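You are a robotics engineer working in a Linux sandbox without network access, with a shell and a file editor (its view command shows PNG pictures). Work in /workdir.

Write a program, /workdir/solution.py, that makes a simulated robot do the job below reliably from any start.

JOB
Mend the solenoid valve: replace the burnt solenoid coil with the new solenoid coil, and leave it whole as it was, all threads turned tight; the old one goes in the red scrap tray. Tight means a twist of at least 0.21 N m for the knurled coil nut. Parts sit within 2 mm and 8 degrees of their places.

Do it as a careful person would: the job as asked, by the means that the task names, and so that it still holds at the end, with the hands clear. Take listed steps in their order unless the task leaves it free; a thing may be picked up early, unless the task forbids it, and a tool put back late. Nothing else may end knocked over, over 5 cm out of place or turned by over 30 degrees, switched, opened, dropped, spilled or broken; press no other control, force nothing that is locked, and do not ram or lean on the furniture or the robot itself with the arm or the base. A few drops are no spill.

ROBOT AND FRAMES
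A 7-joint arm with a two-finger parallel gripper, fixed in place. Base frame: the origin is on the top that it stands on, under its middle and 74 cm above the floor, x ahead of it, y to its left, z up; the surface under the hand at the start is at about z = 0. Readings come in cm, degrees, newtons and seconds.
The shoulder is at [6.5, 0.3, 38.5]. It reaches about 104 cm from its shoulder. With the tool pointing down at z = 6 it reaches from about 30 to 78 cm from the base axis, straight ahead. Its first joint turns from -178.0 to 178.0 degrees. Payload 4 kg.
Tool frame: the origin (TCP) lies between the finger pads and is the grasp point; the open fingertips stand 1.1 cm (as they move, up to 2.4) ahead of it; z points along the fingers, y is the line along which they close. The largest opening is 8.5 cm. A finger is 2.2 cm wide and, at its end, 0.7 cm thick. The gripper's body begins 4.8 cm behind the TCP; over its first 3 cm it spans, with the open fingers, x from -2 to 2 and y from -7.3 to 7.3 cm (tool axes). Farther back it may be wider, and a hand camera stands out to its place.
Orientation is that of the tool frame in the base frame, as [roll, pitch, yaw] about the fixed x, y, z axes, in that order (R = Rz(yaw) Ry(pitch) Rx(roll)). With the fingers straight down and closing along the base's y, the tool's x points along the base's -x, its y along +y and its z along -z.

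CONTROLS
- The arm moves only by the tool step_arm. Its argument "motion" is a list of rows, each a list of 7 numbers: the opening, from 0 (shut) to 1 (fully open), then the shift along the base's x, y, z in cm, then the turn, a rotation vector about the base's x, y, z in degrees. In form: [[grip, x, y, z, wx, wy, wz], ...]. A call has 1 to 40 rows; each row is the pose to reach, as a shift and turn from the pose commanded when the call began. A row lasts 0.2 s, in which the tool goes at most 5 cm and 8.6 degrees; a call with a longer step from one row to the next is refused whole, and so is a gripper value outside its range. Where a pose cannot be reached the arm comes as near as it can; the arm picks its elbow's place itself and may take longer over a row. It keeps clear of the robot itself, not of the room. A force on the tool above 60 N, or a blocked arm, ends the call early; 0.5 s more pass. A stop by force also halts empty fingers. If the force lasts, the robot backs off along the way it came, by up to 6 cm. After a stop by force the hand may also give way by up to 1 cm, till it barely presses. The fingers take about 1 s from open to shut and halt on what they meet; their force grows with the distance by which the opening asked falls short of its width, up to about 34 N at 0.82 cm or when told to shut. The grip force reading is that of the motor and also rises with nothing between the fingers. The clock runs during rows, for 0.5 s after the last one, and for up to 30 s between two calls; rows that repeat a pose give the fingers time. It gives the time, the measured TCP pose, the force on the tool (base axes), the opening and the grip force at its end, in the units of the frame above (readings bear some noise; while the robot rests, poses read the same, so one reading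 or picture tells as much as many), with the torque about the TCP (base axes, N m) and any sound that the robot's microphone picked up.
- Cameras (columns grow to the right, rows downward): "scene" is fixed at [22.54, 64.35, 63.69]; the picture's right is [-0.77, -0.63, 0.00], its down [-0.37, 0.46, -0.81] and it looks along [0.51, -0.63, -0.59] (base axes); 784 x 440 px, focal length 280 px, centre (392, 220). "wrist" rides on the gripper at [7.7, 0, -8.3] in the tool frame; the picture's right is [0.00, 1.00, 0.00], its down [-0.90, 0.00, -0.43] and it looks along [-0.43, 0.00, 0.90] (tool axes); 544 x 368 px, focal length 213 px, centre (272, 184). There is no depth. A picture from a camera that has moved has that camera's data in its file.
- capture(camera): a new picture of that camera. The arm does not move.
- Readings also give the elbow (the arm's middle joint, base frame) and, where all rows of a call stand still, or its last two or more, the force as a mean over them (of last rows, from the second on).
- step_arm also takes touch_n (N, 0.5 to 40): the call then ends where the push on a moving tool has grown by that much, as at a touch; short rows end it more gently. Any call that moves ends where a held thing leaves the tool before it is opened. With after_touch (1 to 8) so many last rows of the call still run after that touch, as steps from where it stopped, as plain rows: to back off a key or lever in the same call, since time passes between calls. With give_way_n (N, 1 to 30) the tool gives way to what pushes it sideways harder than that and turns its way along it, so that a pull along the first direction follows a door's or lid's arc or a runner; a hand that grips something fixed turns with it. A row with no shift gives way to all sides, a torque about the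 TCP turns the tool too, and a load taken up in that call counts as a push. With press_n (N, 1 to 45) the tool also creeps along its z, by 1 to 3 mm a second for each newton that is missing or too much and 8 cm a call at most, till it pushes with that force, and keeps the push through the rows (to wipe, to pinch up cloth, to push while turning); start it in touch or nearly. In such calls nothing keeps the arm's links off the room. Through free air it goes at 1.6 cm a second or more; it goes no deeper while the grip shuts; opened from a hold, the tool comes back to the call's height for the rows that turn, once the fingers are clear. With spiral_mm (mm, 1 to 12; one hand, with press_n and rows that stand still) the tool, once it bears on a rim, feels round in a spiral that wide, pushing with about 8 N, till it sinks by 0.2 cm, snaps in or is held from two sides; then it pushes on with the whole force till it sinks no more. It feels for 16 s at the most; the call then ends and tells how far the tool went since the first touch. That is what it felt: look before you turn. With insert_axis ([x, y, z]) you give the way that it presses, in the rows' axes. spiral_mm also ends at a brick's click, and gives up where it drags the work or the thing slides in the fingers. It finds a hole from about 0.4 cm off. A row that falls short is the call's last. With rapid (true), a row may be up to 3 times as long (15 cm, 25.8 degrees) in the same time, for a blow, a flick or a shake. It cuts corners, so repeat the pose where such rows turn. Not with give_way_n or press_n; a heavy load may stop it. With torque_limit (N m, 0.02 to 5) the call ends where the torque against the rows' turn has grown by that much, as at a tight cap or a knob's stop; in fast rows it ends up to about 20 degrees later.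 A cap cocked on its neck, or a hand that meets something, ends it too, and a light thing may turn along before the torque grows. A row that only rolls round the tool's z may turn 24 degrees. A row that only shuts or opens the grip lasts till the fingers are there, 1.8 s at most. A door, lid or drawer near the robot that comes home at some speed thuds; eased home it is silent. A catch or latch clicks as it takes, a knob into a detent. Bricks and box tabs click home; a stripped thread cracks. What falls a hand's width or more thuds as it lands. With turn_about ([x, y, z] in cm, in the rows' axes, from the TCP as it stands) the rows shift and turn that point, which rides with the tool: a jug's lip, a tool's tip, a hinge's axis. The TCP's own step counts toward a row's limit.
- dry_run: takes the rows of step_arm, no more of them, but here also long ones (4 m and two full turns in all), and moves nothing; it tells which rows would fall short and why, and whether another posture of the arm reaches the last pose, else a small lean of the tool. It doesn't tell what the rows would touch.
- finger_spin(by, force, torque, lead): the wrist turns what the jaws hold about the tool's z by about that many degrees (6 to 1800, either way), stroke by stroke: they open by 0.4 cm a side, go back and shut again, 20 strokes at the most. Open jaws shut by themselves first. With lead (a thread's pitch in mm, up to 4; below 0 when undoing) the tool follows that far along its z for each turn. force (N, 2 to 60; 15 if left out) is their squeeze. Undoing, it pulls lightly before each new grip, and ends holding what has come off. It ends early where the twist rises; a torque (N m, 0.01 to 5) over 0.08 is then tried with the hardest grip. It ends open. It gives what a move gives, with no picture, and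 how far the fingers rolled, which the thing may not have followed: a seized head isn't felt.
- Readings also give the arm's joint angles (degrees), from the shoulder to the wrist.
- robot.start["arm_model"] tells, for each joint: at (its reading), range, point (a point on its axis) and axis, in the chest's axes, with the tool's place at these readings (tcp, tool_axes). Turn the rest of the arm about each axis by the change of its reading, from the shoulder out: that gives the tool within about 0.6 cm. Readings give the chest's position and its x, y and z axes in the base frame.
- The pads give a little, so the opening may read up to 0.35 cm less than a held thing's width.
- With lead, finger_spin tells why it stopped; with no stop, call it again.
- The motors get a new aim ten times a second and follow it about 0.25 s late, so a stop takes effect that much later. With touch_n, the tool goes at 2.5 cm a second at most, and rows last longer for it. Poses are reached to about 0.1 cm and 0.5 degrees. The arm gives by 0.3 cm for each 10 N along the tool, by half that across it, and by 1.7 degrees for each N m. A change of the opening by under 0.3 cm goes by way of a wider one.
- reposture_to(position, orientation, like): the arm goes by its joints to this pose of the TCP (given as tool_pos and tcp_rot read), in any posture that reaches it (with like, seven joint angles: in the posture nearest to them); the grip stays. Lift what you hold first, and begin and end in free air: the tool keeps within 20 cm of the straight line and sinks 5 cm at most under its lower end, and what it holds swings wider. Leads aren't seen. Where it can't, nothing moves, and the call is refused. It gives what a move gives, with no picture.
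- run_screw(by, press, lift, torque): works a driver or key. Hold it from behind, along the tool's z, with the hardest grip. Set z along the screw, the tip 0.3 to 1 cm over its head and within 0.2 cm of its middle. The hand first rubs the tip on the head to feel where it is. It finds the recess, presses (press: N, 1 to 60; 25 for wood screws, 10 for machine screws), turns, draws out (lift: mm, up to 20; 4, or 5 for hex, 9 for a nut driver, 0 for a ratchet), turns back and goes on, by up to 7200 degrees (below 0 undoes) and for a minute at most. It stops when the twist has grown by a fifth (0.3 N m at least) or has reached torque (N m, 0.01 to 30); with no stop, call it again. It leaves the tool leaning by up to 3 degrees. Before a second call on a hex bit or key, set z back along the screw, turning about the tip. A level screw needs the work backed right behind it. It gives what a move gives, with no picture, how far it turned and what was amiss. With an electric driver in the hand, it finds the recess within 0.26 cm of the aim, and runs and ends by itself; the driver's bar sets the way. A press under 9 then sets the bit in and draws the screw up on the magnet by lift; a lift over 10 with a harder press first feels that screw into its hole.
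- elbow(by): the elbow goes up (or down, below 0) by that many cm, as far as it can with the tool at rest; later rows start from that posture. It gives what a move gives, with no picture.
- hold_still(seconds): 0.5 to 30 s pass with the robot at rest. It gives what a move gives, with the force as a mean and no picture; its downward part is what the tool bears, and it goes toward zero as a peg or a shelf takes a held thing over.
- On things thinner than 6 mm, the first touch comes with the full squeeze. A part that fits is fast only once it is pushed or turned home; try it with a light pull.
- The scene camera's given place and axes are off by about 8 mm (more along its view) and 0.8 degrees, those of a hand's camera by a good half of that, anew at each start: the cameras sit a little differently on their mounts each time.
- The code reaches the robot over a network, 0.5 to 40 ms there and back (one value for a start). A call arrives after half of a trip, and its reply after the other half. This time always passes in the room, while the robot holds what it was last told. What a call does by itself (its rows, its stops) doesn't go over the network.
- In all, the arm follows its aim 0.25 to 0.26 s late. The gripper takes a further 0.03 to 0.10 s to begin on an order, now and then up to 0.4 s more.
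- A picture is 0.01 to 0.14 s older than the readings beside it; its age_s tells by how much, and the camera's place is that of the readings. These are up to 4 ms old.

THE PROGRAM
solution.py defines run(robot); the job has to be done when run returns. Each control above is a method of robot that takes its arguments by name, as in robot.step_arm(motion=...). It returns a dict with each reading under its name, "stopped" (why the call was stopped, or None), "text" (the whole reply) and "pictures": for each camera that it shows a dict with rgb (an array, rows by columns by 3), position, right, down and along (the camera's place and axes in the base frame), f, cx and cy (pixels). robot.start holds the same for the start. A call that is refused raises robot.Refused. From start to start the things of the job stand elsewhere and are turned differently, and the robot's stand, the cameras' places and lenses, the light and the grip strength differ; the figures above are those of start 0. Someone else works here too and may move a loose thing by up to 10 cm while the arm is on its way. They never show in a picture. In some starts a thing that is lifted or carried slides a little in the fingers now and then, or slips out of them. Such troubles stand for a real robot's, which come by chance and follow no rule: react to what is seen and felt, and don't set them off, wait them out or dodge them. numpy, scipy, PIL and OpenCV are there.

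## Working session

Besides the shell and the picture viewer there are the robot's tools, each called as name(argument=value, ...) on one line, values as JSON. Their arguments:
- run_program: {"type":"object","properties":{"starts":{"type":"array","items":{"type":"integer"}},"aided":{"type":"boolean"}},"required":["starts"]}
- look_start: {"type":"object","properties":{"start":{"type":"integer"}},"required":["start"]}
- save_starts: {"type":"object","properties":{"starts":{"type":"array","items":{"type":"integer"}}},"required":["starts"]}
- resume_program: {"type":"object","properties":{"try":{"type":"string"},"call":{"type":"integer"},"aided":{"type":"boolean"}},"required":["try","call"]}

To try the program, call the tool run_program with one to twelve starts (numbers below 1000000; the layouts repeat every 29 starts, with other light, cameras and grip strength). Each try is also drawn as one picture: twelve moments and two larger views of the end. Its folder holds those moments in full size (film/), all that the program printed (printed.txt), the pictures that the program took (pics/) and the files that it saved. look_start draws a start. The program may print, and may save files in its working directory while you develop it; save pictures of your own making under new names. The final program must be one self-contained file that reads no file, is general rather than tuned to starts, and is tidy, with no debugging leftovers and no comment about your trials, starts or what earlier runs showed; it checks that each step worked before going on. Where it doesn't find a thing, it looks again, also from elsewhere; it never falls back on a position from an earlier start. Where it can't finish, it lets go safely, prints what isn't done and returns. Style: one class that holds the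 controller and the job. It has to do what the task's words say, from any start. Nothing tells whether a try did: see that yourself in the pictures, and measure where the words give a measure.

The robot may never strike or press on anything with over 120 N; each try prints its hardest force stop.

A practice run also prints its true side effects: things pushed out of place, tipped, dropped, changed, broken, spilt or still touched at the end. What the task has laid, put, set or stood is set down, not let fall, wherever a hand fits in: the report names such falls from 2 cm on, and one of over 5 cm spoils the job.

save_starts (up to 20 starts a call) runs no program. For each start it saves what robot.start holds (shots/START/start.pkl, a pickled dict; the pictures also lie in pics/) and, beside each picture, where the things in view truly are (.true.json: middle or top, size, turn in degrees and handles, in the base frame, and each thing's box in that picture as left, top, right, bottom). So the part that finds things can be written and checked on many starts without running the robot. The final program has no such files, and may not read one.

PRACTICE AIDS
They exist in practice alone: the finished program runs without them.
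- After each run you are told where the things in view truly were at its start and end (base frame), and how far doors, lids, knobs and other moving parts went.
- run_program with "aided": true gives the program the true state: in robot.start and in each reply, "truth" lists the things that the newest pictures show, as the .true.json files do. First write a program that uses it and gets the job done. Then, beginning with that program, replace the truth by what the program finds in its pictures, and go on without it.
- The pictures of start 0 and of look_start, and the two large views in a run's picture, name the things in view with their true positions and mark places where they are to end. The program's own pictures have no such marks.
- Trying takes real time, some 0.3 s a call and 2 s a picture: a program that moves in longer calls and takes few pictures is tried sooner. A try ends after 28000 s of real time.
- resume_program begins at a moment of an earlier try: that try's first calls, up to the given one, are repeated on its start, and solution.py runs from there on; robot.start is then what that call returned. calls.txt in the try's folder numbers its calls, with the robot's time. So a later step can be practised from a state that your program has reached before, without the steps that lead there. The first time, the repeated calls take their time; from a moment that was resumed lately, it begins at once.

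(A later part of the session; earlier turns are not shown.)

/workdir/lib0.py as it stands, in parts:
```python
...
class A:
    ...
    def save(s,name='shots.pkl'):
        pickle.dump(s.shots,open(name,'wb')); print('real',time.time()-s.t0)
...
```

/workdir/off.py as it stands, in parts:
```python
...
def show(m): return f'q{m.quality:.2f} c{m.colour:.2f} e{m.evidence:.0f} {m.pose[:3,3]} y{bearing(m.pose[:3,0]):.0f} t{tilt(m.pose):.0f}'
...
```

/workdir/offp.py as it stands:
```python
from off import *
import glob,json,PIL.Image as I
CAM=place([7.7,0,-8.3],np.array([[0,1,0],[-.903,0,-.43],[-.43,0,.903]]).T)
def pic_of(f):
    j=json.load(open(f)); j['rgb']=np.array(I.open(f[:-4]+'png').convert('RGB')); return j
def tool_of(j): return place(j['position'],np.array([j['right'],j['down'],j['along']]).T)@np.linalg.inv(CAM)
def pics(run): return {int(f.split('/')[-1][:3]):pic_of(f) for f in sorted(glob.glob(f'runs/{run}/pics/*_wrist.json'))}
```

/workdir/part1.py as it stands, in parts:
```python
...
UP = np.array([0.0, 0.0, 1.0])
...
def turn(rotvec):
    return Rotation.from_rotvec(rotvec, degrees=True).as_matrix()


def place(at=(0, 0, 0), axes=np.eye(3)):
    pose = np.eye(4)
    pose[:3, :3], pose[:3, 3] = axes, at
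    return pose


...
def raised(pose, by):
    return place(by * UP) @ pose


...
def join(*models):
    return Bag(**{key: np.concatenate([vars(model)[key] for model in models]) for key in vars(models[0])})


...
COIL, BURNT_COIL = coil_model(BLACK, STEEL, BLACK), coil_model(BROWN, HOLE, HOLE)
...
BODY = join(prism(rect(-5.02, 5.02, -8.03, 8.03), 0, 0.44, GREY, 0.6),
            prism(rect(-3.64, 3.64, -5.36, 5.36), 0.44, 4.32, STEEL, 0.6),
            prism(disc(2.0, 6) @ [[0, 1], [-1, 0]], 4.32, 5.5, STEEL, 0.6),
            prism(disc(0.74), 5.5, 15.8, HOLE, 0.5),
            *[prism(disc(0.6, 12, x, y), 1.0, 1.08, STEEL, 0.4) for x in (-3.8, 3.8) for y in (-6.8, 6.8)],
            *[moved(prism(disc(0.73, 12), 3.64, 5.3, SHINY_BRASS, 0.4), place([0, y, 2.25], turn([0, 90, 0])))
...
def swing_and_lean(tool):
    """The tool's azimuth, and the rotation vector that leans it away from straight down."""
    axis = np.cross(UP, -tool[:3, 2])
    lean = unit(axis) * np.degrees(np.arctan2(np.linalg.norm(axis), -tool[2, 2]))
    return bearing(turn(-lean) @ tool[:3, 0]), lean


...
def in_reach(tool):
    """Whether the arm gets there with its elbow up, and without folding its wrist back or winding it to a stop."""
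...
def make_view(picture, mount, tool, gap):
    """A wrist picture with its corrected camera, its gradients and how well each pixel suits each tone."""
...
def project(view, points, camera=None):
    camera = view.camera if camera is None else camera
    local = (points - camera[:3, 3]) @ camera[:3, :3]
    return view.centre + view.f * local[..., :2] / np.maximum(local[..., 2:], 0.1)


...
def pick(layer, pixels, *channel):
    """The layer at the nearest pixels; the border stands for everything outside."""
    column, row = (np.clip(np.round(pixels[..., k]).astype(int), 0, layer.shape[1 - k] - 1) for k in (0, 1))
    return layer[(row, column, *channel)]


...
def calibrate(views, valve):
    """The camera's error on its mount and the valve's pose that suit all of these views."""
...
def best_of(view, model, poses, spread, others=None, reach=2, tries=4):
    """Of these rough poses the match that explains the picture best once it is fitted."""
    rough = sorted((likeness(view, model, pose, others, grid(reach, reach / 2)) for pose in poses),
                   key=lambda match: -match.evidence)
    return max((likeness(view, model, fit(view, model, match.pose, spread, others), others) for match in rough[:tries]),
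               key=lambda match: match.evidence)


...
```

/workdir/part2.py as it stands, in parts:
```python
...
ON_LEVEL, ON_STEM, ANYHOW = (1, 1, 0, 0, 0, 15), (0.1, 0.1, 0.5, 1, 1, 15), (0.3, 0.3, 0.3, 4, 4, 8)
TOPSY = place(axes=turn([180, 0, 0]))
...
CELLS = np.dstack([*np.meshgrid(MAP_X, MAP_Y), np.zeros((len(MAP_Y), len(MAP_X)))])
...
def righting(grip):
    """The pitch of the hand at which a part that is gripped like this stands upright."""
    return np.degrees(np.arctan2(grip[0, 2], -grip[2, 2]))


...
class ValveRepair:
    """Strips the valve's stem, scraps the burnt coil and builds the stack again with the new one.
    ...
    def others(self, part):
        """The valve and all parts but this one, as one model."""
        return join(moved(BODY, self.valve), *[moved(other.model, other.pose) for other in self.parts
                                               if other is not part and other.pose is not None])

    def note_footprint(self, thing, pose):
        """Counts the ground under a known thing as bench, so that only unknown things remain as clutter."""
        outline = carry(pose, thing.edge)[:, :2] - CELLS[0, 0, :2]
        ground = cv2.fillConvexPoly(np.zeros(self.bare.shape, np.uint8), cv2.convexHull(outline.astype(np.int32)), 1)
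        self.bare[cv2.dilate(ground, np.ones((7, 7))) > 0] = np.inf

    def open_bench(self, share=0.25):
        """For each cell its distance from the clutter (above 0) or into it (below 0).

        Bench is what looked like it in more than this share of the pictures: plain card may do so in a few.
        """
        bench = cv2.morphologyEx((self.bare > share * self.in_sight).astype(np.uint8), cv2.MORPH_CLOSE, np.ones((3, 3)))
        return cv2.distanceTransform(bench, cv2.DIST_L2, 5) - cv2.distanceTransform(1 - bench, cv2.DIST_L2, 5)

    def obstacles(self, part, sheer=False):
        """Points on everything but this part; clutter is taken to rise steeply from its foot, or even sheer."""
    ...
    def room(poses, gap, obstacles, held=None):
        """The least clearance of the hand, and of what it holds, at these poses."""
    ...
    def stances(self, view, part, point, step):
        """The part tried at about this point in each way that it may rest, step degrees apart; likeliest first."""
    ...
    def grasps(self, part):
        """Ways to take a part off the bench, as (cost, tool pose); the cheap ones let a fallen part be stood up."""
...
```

View /workdir/pv1.png

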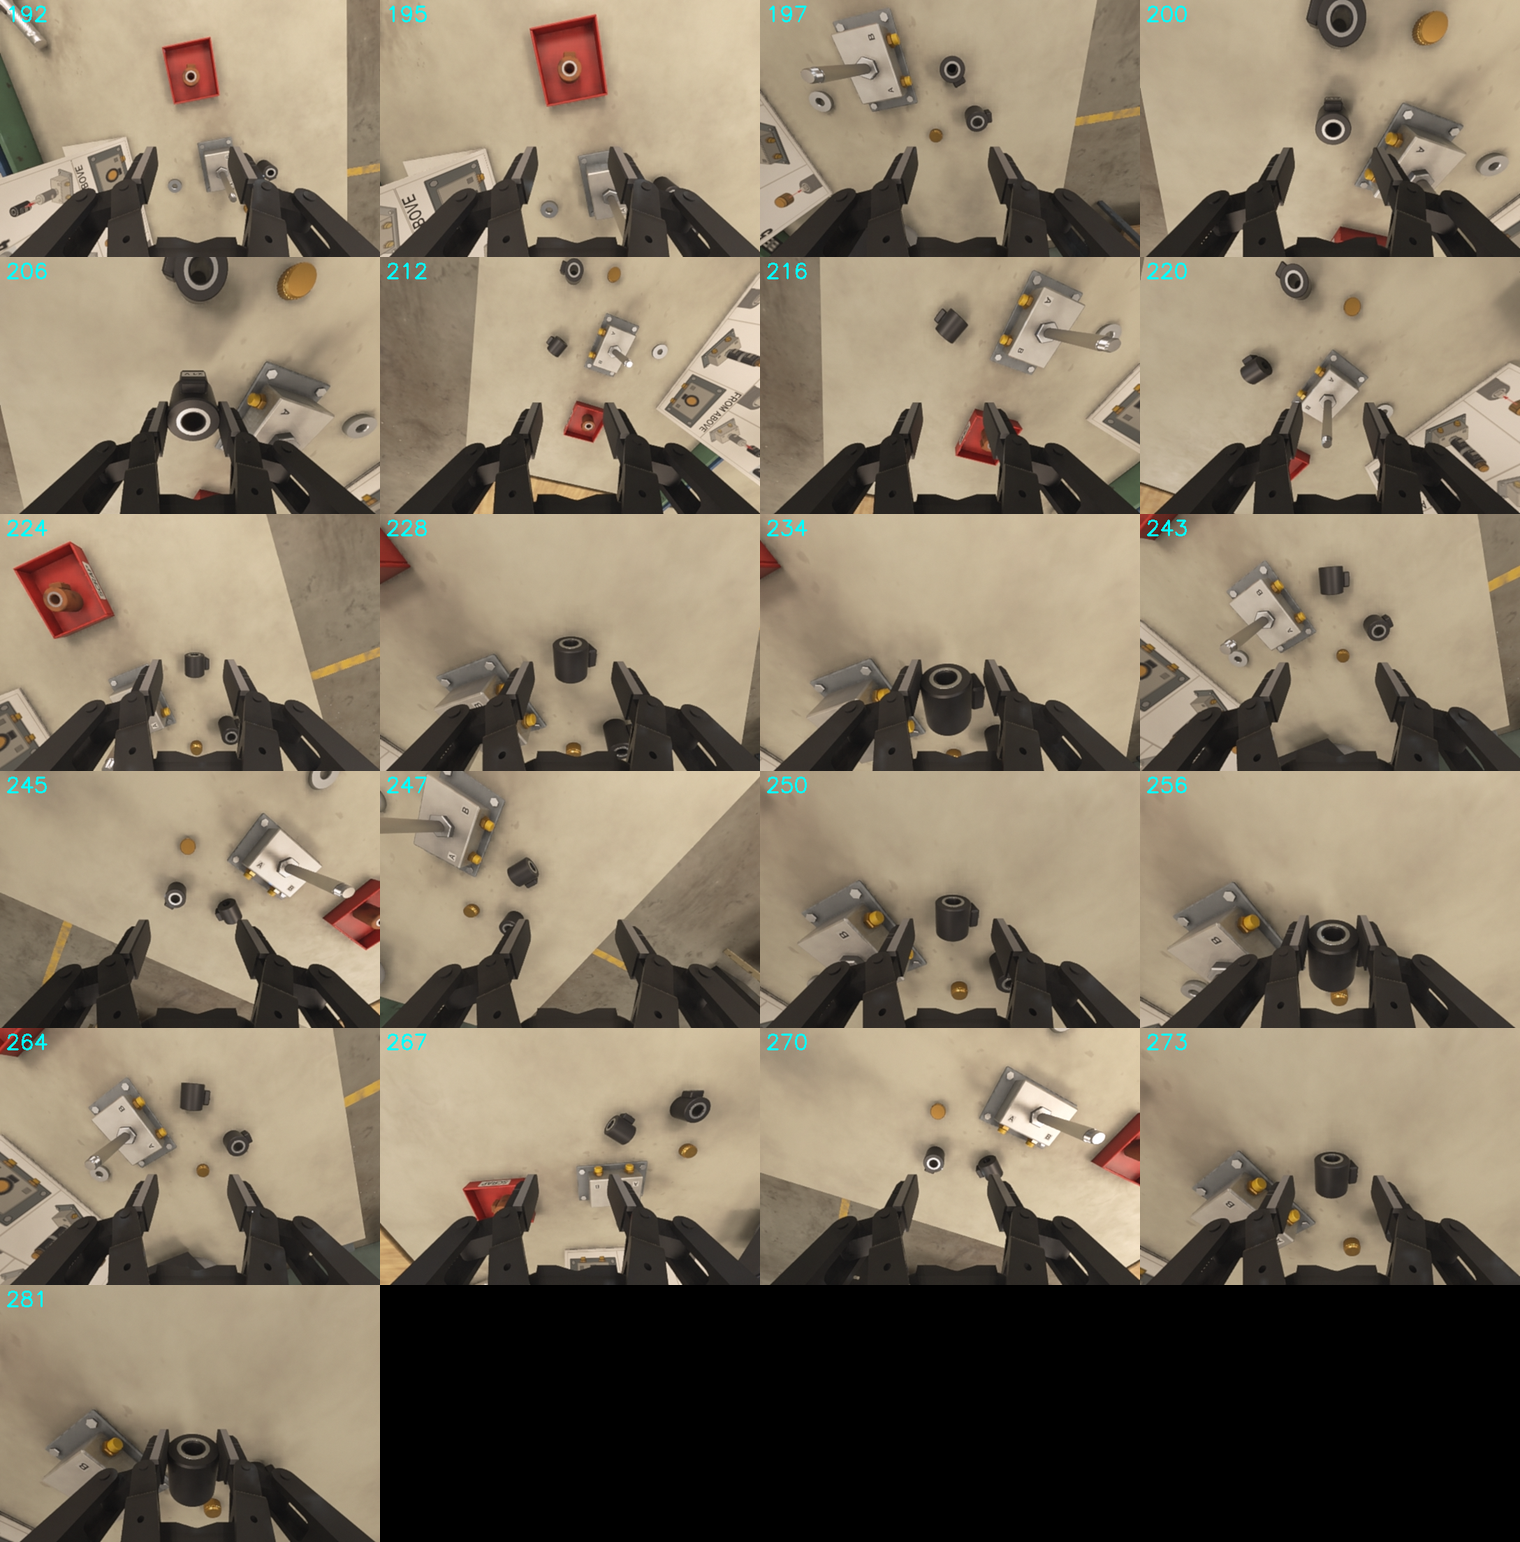

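```bash
cd /workdir && cat > r1046.py <<'EOF'
from offp import *
def rebuild(run,upto,stem,yaw):
    P=pics(run); job=ValveRepair(Bag(start=None))
    V={n:make_view(j,np.eye(4),tool_of(j),8.5 if n<36 else 5.9) for n,j in P.items() if 0<n<=upto}
    ns=sorted(V)[1:7]
    job.mount,job.valve=calibrate([V[n] for n in ns],place(stem,turn(yaw*UP)))
    for n,v in V.items():
        v.camera=v.given@job.mount; px=project(v,CELLS); job.bare+=pick(v.bench,px); job.in_sight+=pick(v.free,px)
    job.note_footprint(BODY,job.valve)
    return job,V
if __name__=='__main__':
    job,V=rebuild('052_start1046',270,[19,53,0],0)
    print(job.valve[:3,3])
    job.tray.pose=place([16,80,0]); job.burnt.pose=place([15.7,79.2,2.54]); job.nut.pose=place([25.9,37.1,.85]); job.spacer.pose=place([4.9,49.1,.46]); job.upper.pose=place([35,40.1,2.14])
    job.new.fell=True
    v=V[264]; m=job.stances(v,job.new,np.array([32.3,52,2.1]),15)[:10]; m=best_of(v,COIL,[x.pose for x in m],ON_LEVEL,job.others(job.new),tries=10); print(show(m), m.pose[:3,2])
    job.new.pose=m.pose if m.pose[0,2]>0 else m.pose@TOPSY
    for p in job.parts+[job.tray]: job.note_footprint(p.model,p.pose)
    pickle.dump({k:v for k,v in vars(job).items()},open('job1046.pkl','wb'))
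    ob=job.obstacles(job.new)
    for cost,pose in sorted(job.grasps(job.new),key=lambda o:o[0])[:45]:
        print(f'{cost:.2f}',pose[:3,3],f'az{swing_and_lean(pose)[0]:.0f} pitch{np.degrees(np.arcsin(pose[2,0])):.0f} roll{np.degrees(np.arcsin(pose[2,1])):.0f}',in_reach(pose),in_reach(raised(pose,15)),f'{job.room([raised(pose,r) for r in (0,2,5,9)],6.4,ob):.2f}', f'right {righting(np.linalg.inv(pose)@job.new.pose):.0f}')
    d=job.open_bench(); im=np.clip(128+d*6,0,255).astype(np.uint8); I.fromarray(cv2.resize(im[::-1],None,fx=4,fy=4,interpolation=0)).save('bench1046.png')
EOF
python3 r1046.py
```

```text
[19.04 52.9   0.  ]
q0.98 c0.94 e108 [32.19 52.05  2.1 ] y-35 t90 [0.58 0.81 0.  ]
1.69 [34.16 54.82  3.14] az55 pitch-30 roll0 False False 4.52 right 60
2.44 [34.4  55.15  2.7 ] az-125 pitch60 roll0 False False 3.10 right -30
2.80 [33.99 54.95  3.21] az51 pitch-29 roll12 False False 4.49 right 60
2.81 [33.92 54.48  3.26] az55 pitch-15 roll0 True False 5.53 right 75
2.94 [34.34 54.7   3.21] az58 pitch-29 roll-12 False False 4.49 right 60
3.04 [34.37 55.12  2.84] az-125 pitch52 roll0 False False 4.26 right -38
3.55 [34.3  55.22  2.76] az-132 pitch58 roll-12 False False 3.07 right -30
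3.56 [34.33 55.05  2.95] az-125 pitch45 roll0 False False 5.17 right -45
3.69 [34.5  55.08  2.76] az-119 pitch58 roll12 False False 3.07 right -30
3.87 [33.82 55.07  3.6 ] az48 pitch-27 roll24 False False 4.60 right 60
3.92 [33.72 54.62  3.23] az53 pitch-15 roll12 False False 5.19 right 75
3.94 [33.61 54.05  3.3 ] az55 pitch0 roll0 True True 5.28 right 90
3.94 [33.61 54.05  3.3 ] az-125 pitch0 roll0 False False 5.28 right -90
4.07 [34.12 54.34  3.23] az56 pitch-15 roll-12 True True 5.53 right 75
4.09 [34.26 54.96  3.05] az-125 pitch38 roll0 False False 5.57 right -52
4.15 [34.51 54.58  3.6 ] az61 pitch-27 roll-24 False False 4.60 right 60
4.15 [34.25 55.2   2.95] az-131 pitch50 roll-12 False False 4.24 right -38
4.29 [34.5  55.03  2.95] az-120 pitch50 roll12 False False 4.24 right -38
4.31 [30.46 49.63  3.26] az55 pitch15 roll0 True True 2.60 right 105
4.31 [30.46 49.63  3.26] az-125 pitch-15 roll0 False False 2.60 right -105
4.31 [33.92 54.48  3.26] az-125 pitch15 roll0 False False 5.53 right -75
4.62 [34.2  55.29  3.18] az-139 pitch52 roll-24 False False 3.20 right -30
4.67 [34.18 55.15  3.07] az-130 pitch44 roll-12 False False 5.15 right -45
4.69 [30.21 49.28  3.14] az55 pitch30 roll0 False True 1.92 right 120
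4.69 [30.21 49.28  3.14] az-125 pitch-30 roll0 False False 1.92 right -120
4.69 [34.16 54.82  3.14] az-125 pitch30 roll0 False False 5.57 right -60
4.82 [34.47 54.95  3.07] az-121 pitch44 roll12 False False 5.15 right -45
4.89 [30.12 49.15  3.05] az55 pitch38 roll0 False False 1.43 right 128
4.90 [34.6  55.01  3.18] az-112 pitch52 roll24 False False 2.13 right -30
4.99 [33.54 54.76  3.57] az51 pitch-14 roll24 False False 4.67 right 75
5.05 [33.41 54.19  3.27] az55 pitch0 roll12 True True 4.44 right 90
5.05 [33.41 54.19  3.27] az-125 pitch0 roll-12 True False 3.48 right -90
5.06 [30.05 49.05  2.95] az55 pitch45 roll0 False False 1.02 right 135
5.19 [33.81 53.9   3.27] az55 pitch-0 roll-12 True True 5.44 right 90
5.19 [33.81 53.9   3.27] az-125 pitch-0 roll12 False False 5.44 right -90
5.20 [34.1  55.08  3.16] az-130 pitch37 roll-12 False False 5.65 right -52
5.22 [34.13 55.29  3.35] az-137 pitch46 roll-24 False False 4.30 right -38
5.24 [30.01 48.99  2.84] az55 pitch52 roll0 False False 0.45 right 142
5.27 [34.3  54.21  3.57] az58 pitch-14 roll-24 True True 5.74 right 75
5.34 [34.42 54.85  3.16] az-121 pitch37 roll12 False False 5.64 right -52
5.42 [30.26 49.77  3.23] az56 pitch15 roll12 True True 2.06 right 105
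5.42 [30.26 49.77  3.23] az-124 pitch-15 roll-12 True True 2.06 right -105
5.42 [33.72 54.62  3.23] az-127 pitch15 roll-12 False False 5.19 right -75
5.44 [29.98 48.96  2.7 ] az55 pitch60 roll0 False False -0.37 right 150
5.50 [34.62 54.94  3.35] az-114 pitch46 roll24 False False 3.54 right -38
```

```bash
cd /workdir && cat > fm.py <<'EOF'
from offp import *
job=ValveRepair(Bag(start=None)); job.valve=place([0,-100,0])
for part in (job.new,job.nut):
  print(part.name,'     '+' '.join(f'{a:4d}' for a in range(-180,181,15)))
  for r in range(40,70,2):
    row=[]
    for a in range(-180,181,15):
        part.pose=place([r,0,part.radius],turn(a*UP)@turn([0,90,0])@turn(180*UP))
        c=next((c for c,p in sorted(job.grasps(part),key=lambda o:o[0]) if in_reach(p) and in_reach(raised(p,15))),9)
        row.append(f'{c:4.1f}')
    print(f'r={r}         ',' '.join(row))
EOF
python3 fm.py
```

```text
new coil      -180 -165 -150 -135 -120 -105  -90  -75  -60  -45  -30  -15    0   15   30   45   60   75   90  105  120  135  150  165  180
r=40           3.0  3.0  3.0  3.0  2.2  0.8  0.8  0.8  0.8  0.8  0.8  0.8  0.8  0.8  0.8  0.8  0.8  0.8  0.8  0.8  2.2  3.0  3.0  3.0  3.0
r=42           3.0  3.0  3.0  3.0  2.2  0.8  0.8  0.8  0.8  0.8  0.8  0.8  0.8  0.8  0.8  0.8  0.8  0.8  0.8  0.8  2.2  3.0  3.0  3.0  3.0
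r=44           3.0  3.0  3.0  3.0  1.9  0.8  0.8  0.8  0.8  0.8  0.8  0.8  0.8  0.8  0.8  0.8  0.8  0.8  0.8  0.8  1.9  3.0  3.0  3.0  3.0
r=46           3.0  3.0  3.0  1.9  1.9  0.8  0.8  0.8  0.8  0.8  0.8  0.8  0.8  0.8  0.8  0.8  0.8  0.8  0.8  0.8  1.9  1.9  3.0  3.0  3.0
r=48           3.0  3.0  1.9  1.9  1.9  0.8  0.8  0.8  0.8  0.8  0.8  0.8  0.8  0.8  0.8  0.8  0.8  0.8  0.8  0.8  1.9  1.9  1.9  3.0  3.0
r=50           3.0  3.0  1.9  1.9  1.9  0.8  0.8  0.8  0.8  0.8  0.8  0.8  0.8  0.8  0.8  0.8  0.8  0.8  0.8  0.8  1.9  1.9  1.9  3.0  3.0
r=52           3.0  3.0  1.9  1.9  0.8  0.8  0.8  0.8  0.8  0.8  0.8  0.8  0.8  0.8  0.8  0.8  0.8  0.8  0.8  0.8  1.9  1.9  1.9  3.0  3.0
r=54           3.0  3.0  1.9  1.9  0.8  0.8  0.8  0.8  0.8  0.8  0.8  0.8  0.8  0.8  0.8  0.8  0.8  0.8  0.8  0.8  0.8  1.9  1.9  3.0  3.0
r=56           3.0  3.0  1.9  1.9  0.8  0.8  0.8  0.8  0.8  0.8  0.8  0.8  0.8  0.8  0.8  0.8  0.8  0.8  0.8  0.8  0.8  1.9  1.9  3.0  3.0
r=58           3.0  3.0  1.9  1.9  0.8  0.8  0.8  0.8  0.8  0.8  0.8  0.8  0.8  0.8  0.8  0.8  0.8  0.8  0.8  0.8  0.8  1.9  1.9  3.0  3.0
r=60           3.0  3.0  1.9  1.9  0.8  0.8  0.8  0.8  0.8  0.8  0.8  1.9  1.9  1.9  0.8  0.8  0.8  0.8  0.8  0.8  0.8  1.9  1.9  3.0  3.0
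r=62           3.0  3.0  1.9  1.9  0.8  0.8  0.8  0.8  0.8  0.8  1.9  1.9  1.9  1.9  1.9  0.8  0.8  0.8  0.8  0.8  0.8  1.9  1.9  3.0  3.0
r=64           3.0  3.0  1.9  0.8  0.8  0.8  0.8  0.8  0.8  1.9  1.9  1.9  1.9  1.9  1.9  1.9  0.8  0.8  0.8  0.8  0.8  0.8  1.9  3.0  3.0
r=66           3.0  1.9  1.9  0.8  0.8  0.8  0.8  0.8  1.9  1.9  1.9  1.9  1.9  1.9  1.9  1.9  1.9  0.8  0.8  0.8  0.8  0.8  1.9  3.0  3.0
r=68           3.0  3.0  1.9  0.8  0.8  0.8  0.8  0.8  1.9  1.9  3.0  3.0  3.0  3.0  3.0  1.9  1.9  0.8  0.8  0.8  0.8  0.8  1.9  3.0  3.0
coil nut      -180 -165 -150 -135 -120 -105  -90  -75  -60  -45  -30  -15    0   15   30   45   60   75   90  105  120  135  150  165  180
r=40           3.0  3.0  3.0  3.0  1.9  0.8  0.8  0.8  0.8  0.8  0.8  0.8  0.8  0.8  0.8  0.8  0.8  0.8  0.8  0.8  1.9  3.0  3.0  3.0  3.0
r=42           3.0  3.0  3.0  3.0  1.9  0.8  0.8  0.8  0.8  0.8  0.8  0.8  0.8  0.8  0.8  0.8  0.8  0.8  0.8  0.8  1.9  3.0  3.0  3.0  3.0
r=44           3.0  3.0  3.0  3.0  1.9  0.8  0.8  0.8  0.8  0.8  0.8  0.8  0.8  0.8  0.8  0.8  0.8  0.8  0.8  0.8  1.9  3.0  3.0  3.0  3.0
r=46           3.0  3.0  3.0  1.9  1.9  0.8  0.8  0.8  0.8  0.8  0.8  0.8  0.8  0.8  0.8  0.8  0.8  0.8  0.8  0.8  1.9  1.9  3.0  3.0  3.0
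r=48           3.0  3.0  1.9  1.9  1.9  0.8  0.8  0.8  0.8  0.8  0.8  0.8  0.8  0.8  0.8  0.8  0.8  0.8  0.8  0.8  1.9  1.9  1.9  3.0  3.0
r=50           3.0  3.0  1.9  1.9  1.9  0.8  0.8  0.8  0.8  0.8  0.8  0.8  0.8  0.8  0.8  0.8  0.8  0.8  0.8  0.8  1.9  1.9  1.9  3.0  3.0
r=52           3.0  3.0  1.9  1.9  1.9  0.8  0.8  0.8  0.8  0.8  0.8  0.8  0.8  0.8  0.8  0.8  0.8  0.8  0.8  0.8  1.9  1.9  1.9  3.0  3.0
r=54           3.0  3.0  1.9  1.9  0.8  0.8  0.8  0.8  0.8  0.8  0.8  0.8  0.8  0.8  0.8  0.8  0.8  0.8  0.8  0.8  0.8  1.9  1.9  3.0  3.0
r=56           3.0  3.0  1.9  1.9  0.8  0.8  0.8  0.8  0.8  0.8  0.8  0.8  0.8  0.8  0.8  0.8  0.8  0.8  0.8  0.8  0.8  1.9  1.9  3.0  3.0
r=58           3.0  3.0  1.9  1.9  0.8  0.8  0.8  0.8  0.8  0.8  0.8  0.8  0.8  0.8  0.8  0.8  0.8  0.8  0.8  0.8  0.8  1.9  1.9  3.0  3.0
r=60           3.0  3.0  1.9  1.9  0.8  0.8  0.8  0.8  0.8  0.8  0.8  1.9  1.9  1.9  0.8  0.8  0.8  0.8  0.8  0.8  0.8  1.9  1.9  3.0  3.0
r=62           3.0  3.0  1.9  1.9  0.8  0.8  0.8  0.8  0.8  0.8  1.9  1.9  1.9  1.9  1.9  0.8  0.8  0.8  0.8  0.8  0.8  1.9  1.9  3.0  3.0
r=64           3.0  3.0  1.9  0.8  0.8  0.8  0.8  0.8  0.8  1.9  1.9  1.9  1.9  1.9  1.9  1.9  0.8  0.8  0.8  0.8  0.8  0.8  1.9  3.0  3.0
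r=66           3.0  1.9  1.9  0.8  0.8  0.8  0.8  0.8  1.9  1.9  1.9  1.9  1.9  1.9  1.9  1.9  1.9  0.8  0.8  0.8  0.8  0.8  1.9  3.0  3.0
r=68           3.0  3.0  1.9  0.8  0.8  0.8  0.8  0.8  1.9  1.9  3.0  3.0  3.0  3.0  3.0  1.9  1.9  0.8  0.8  0.8  0.8  0.8  1.9  3.0  3.0
```

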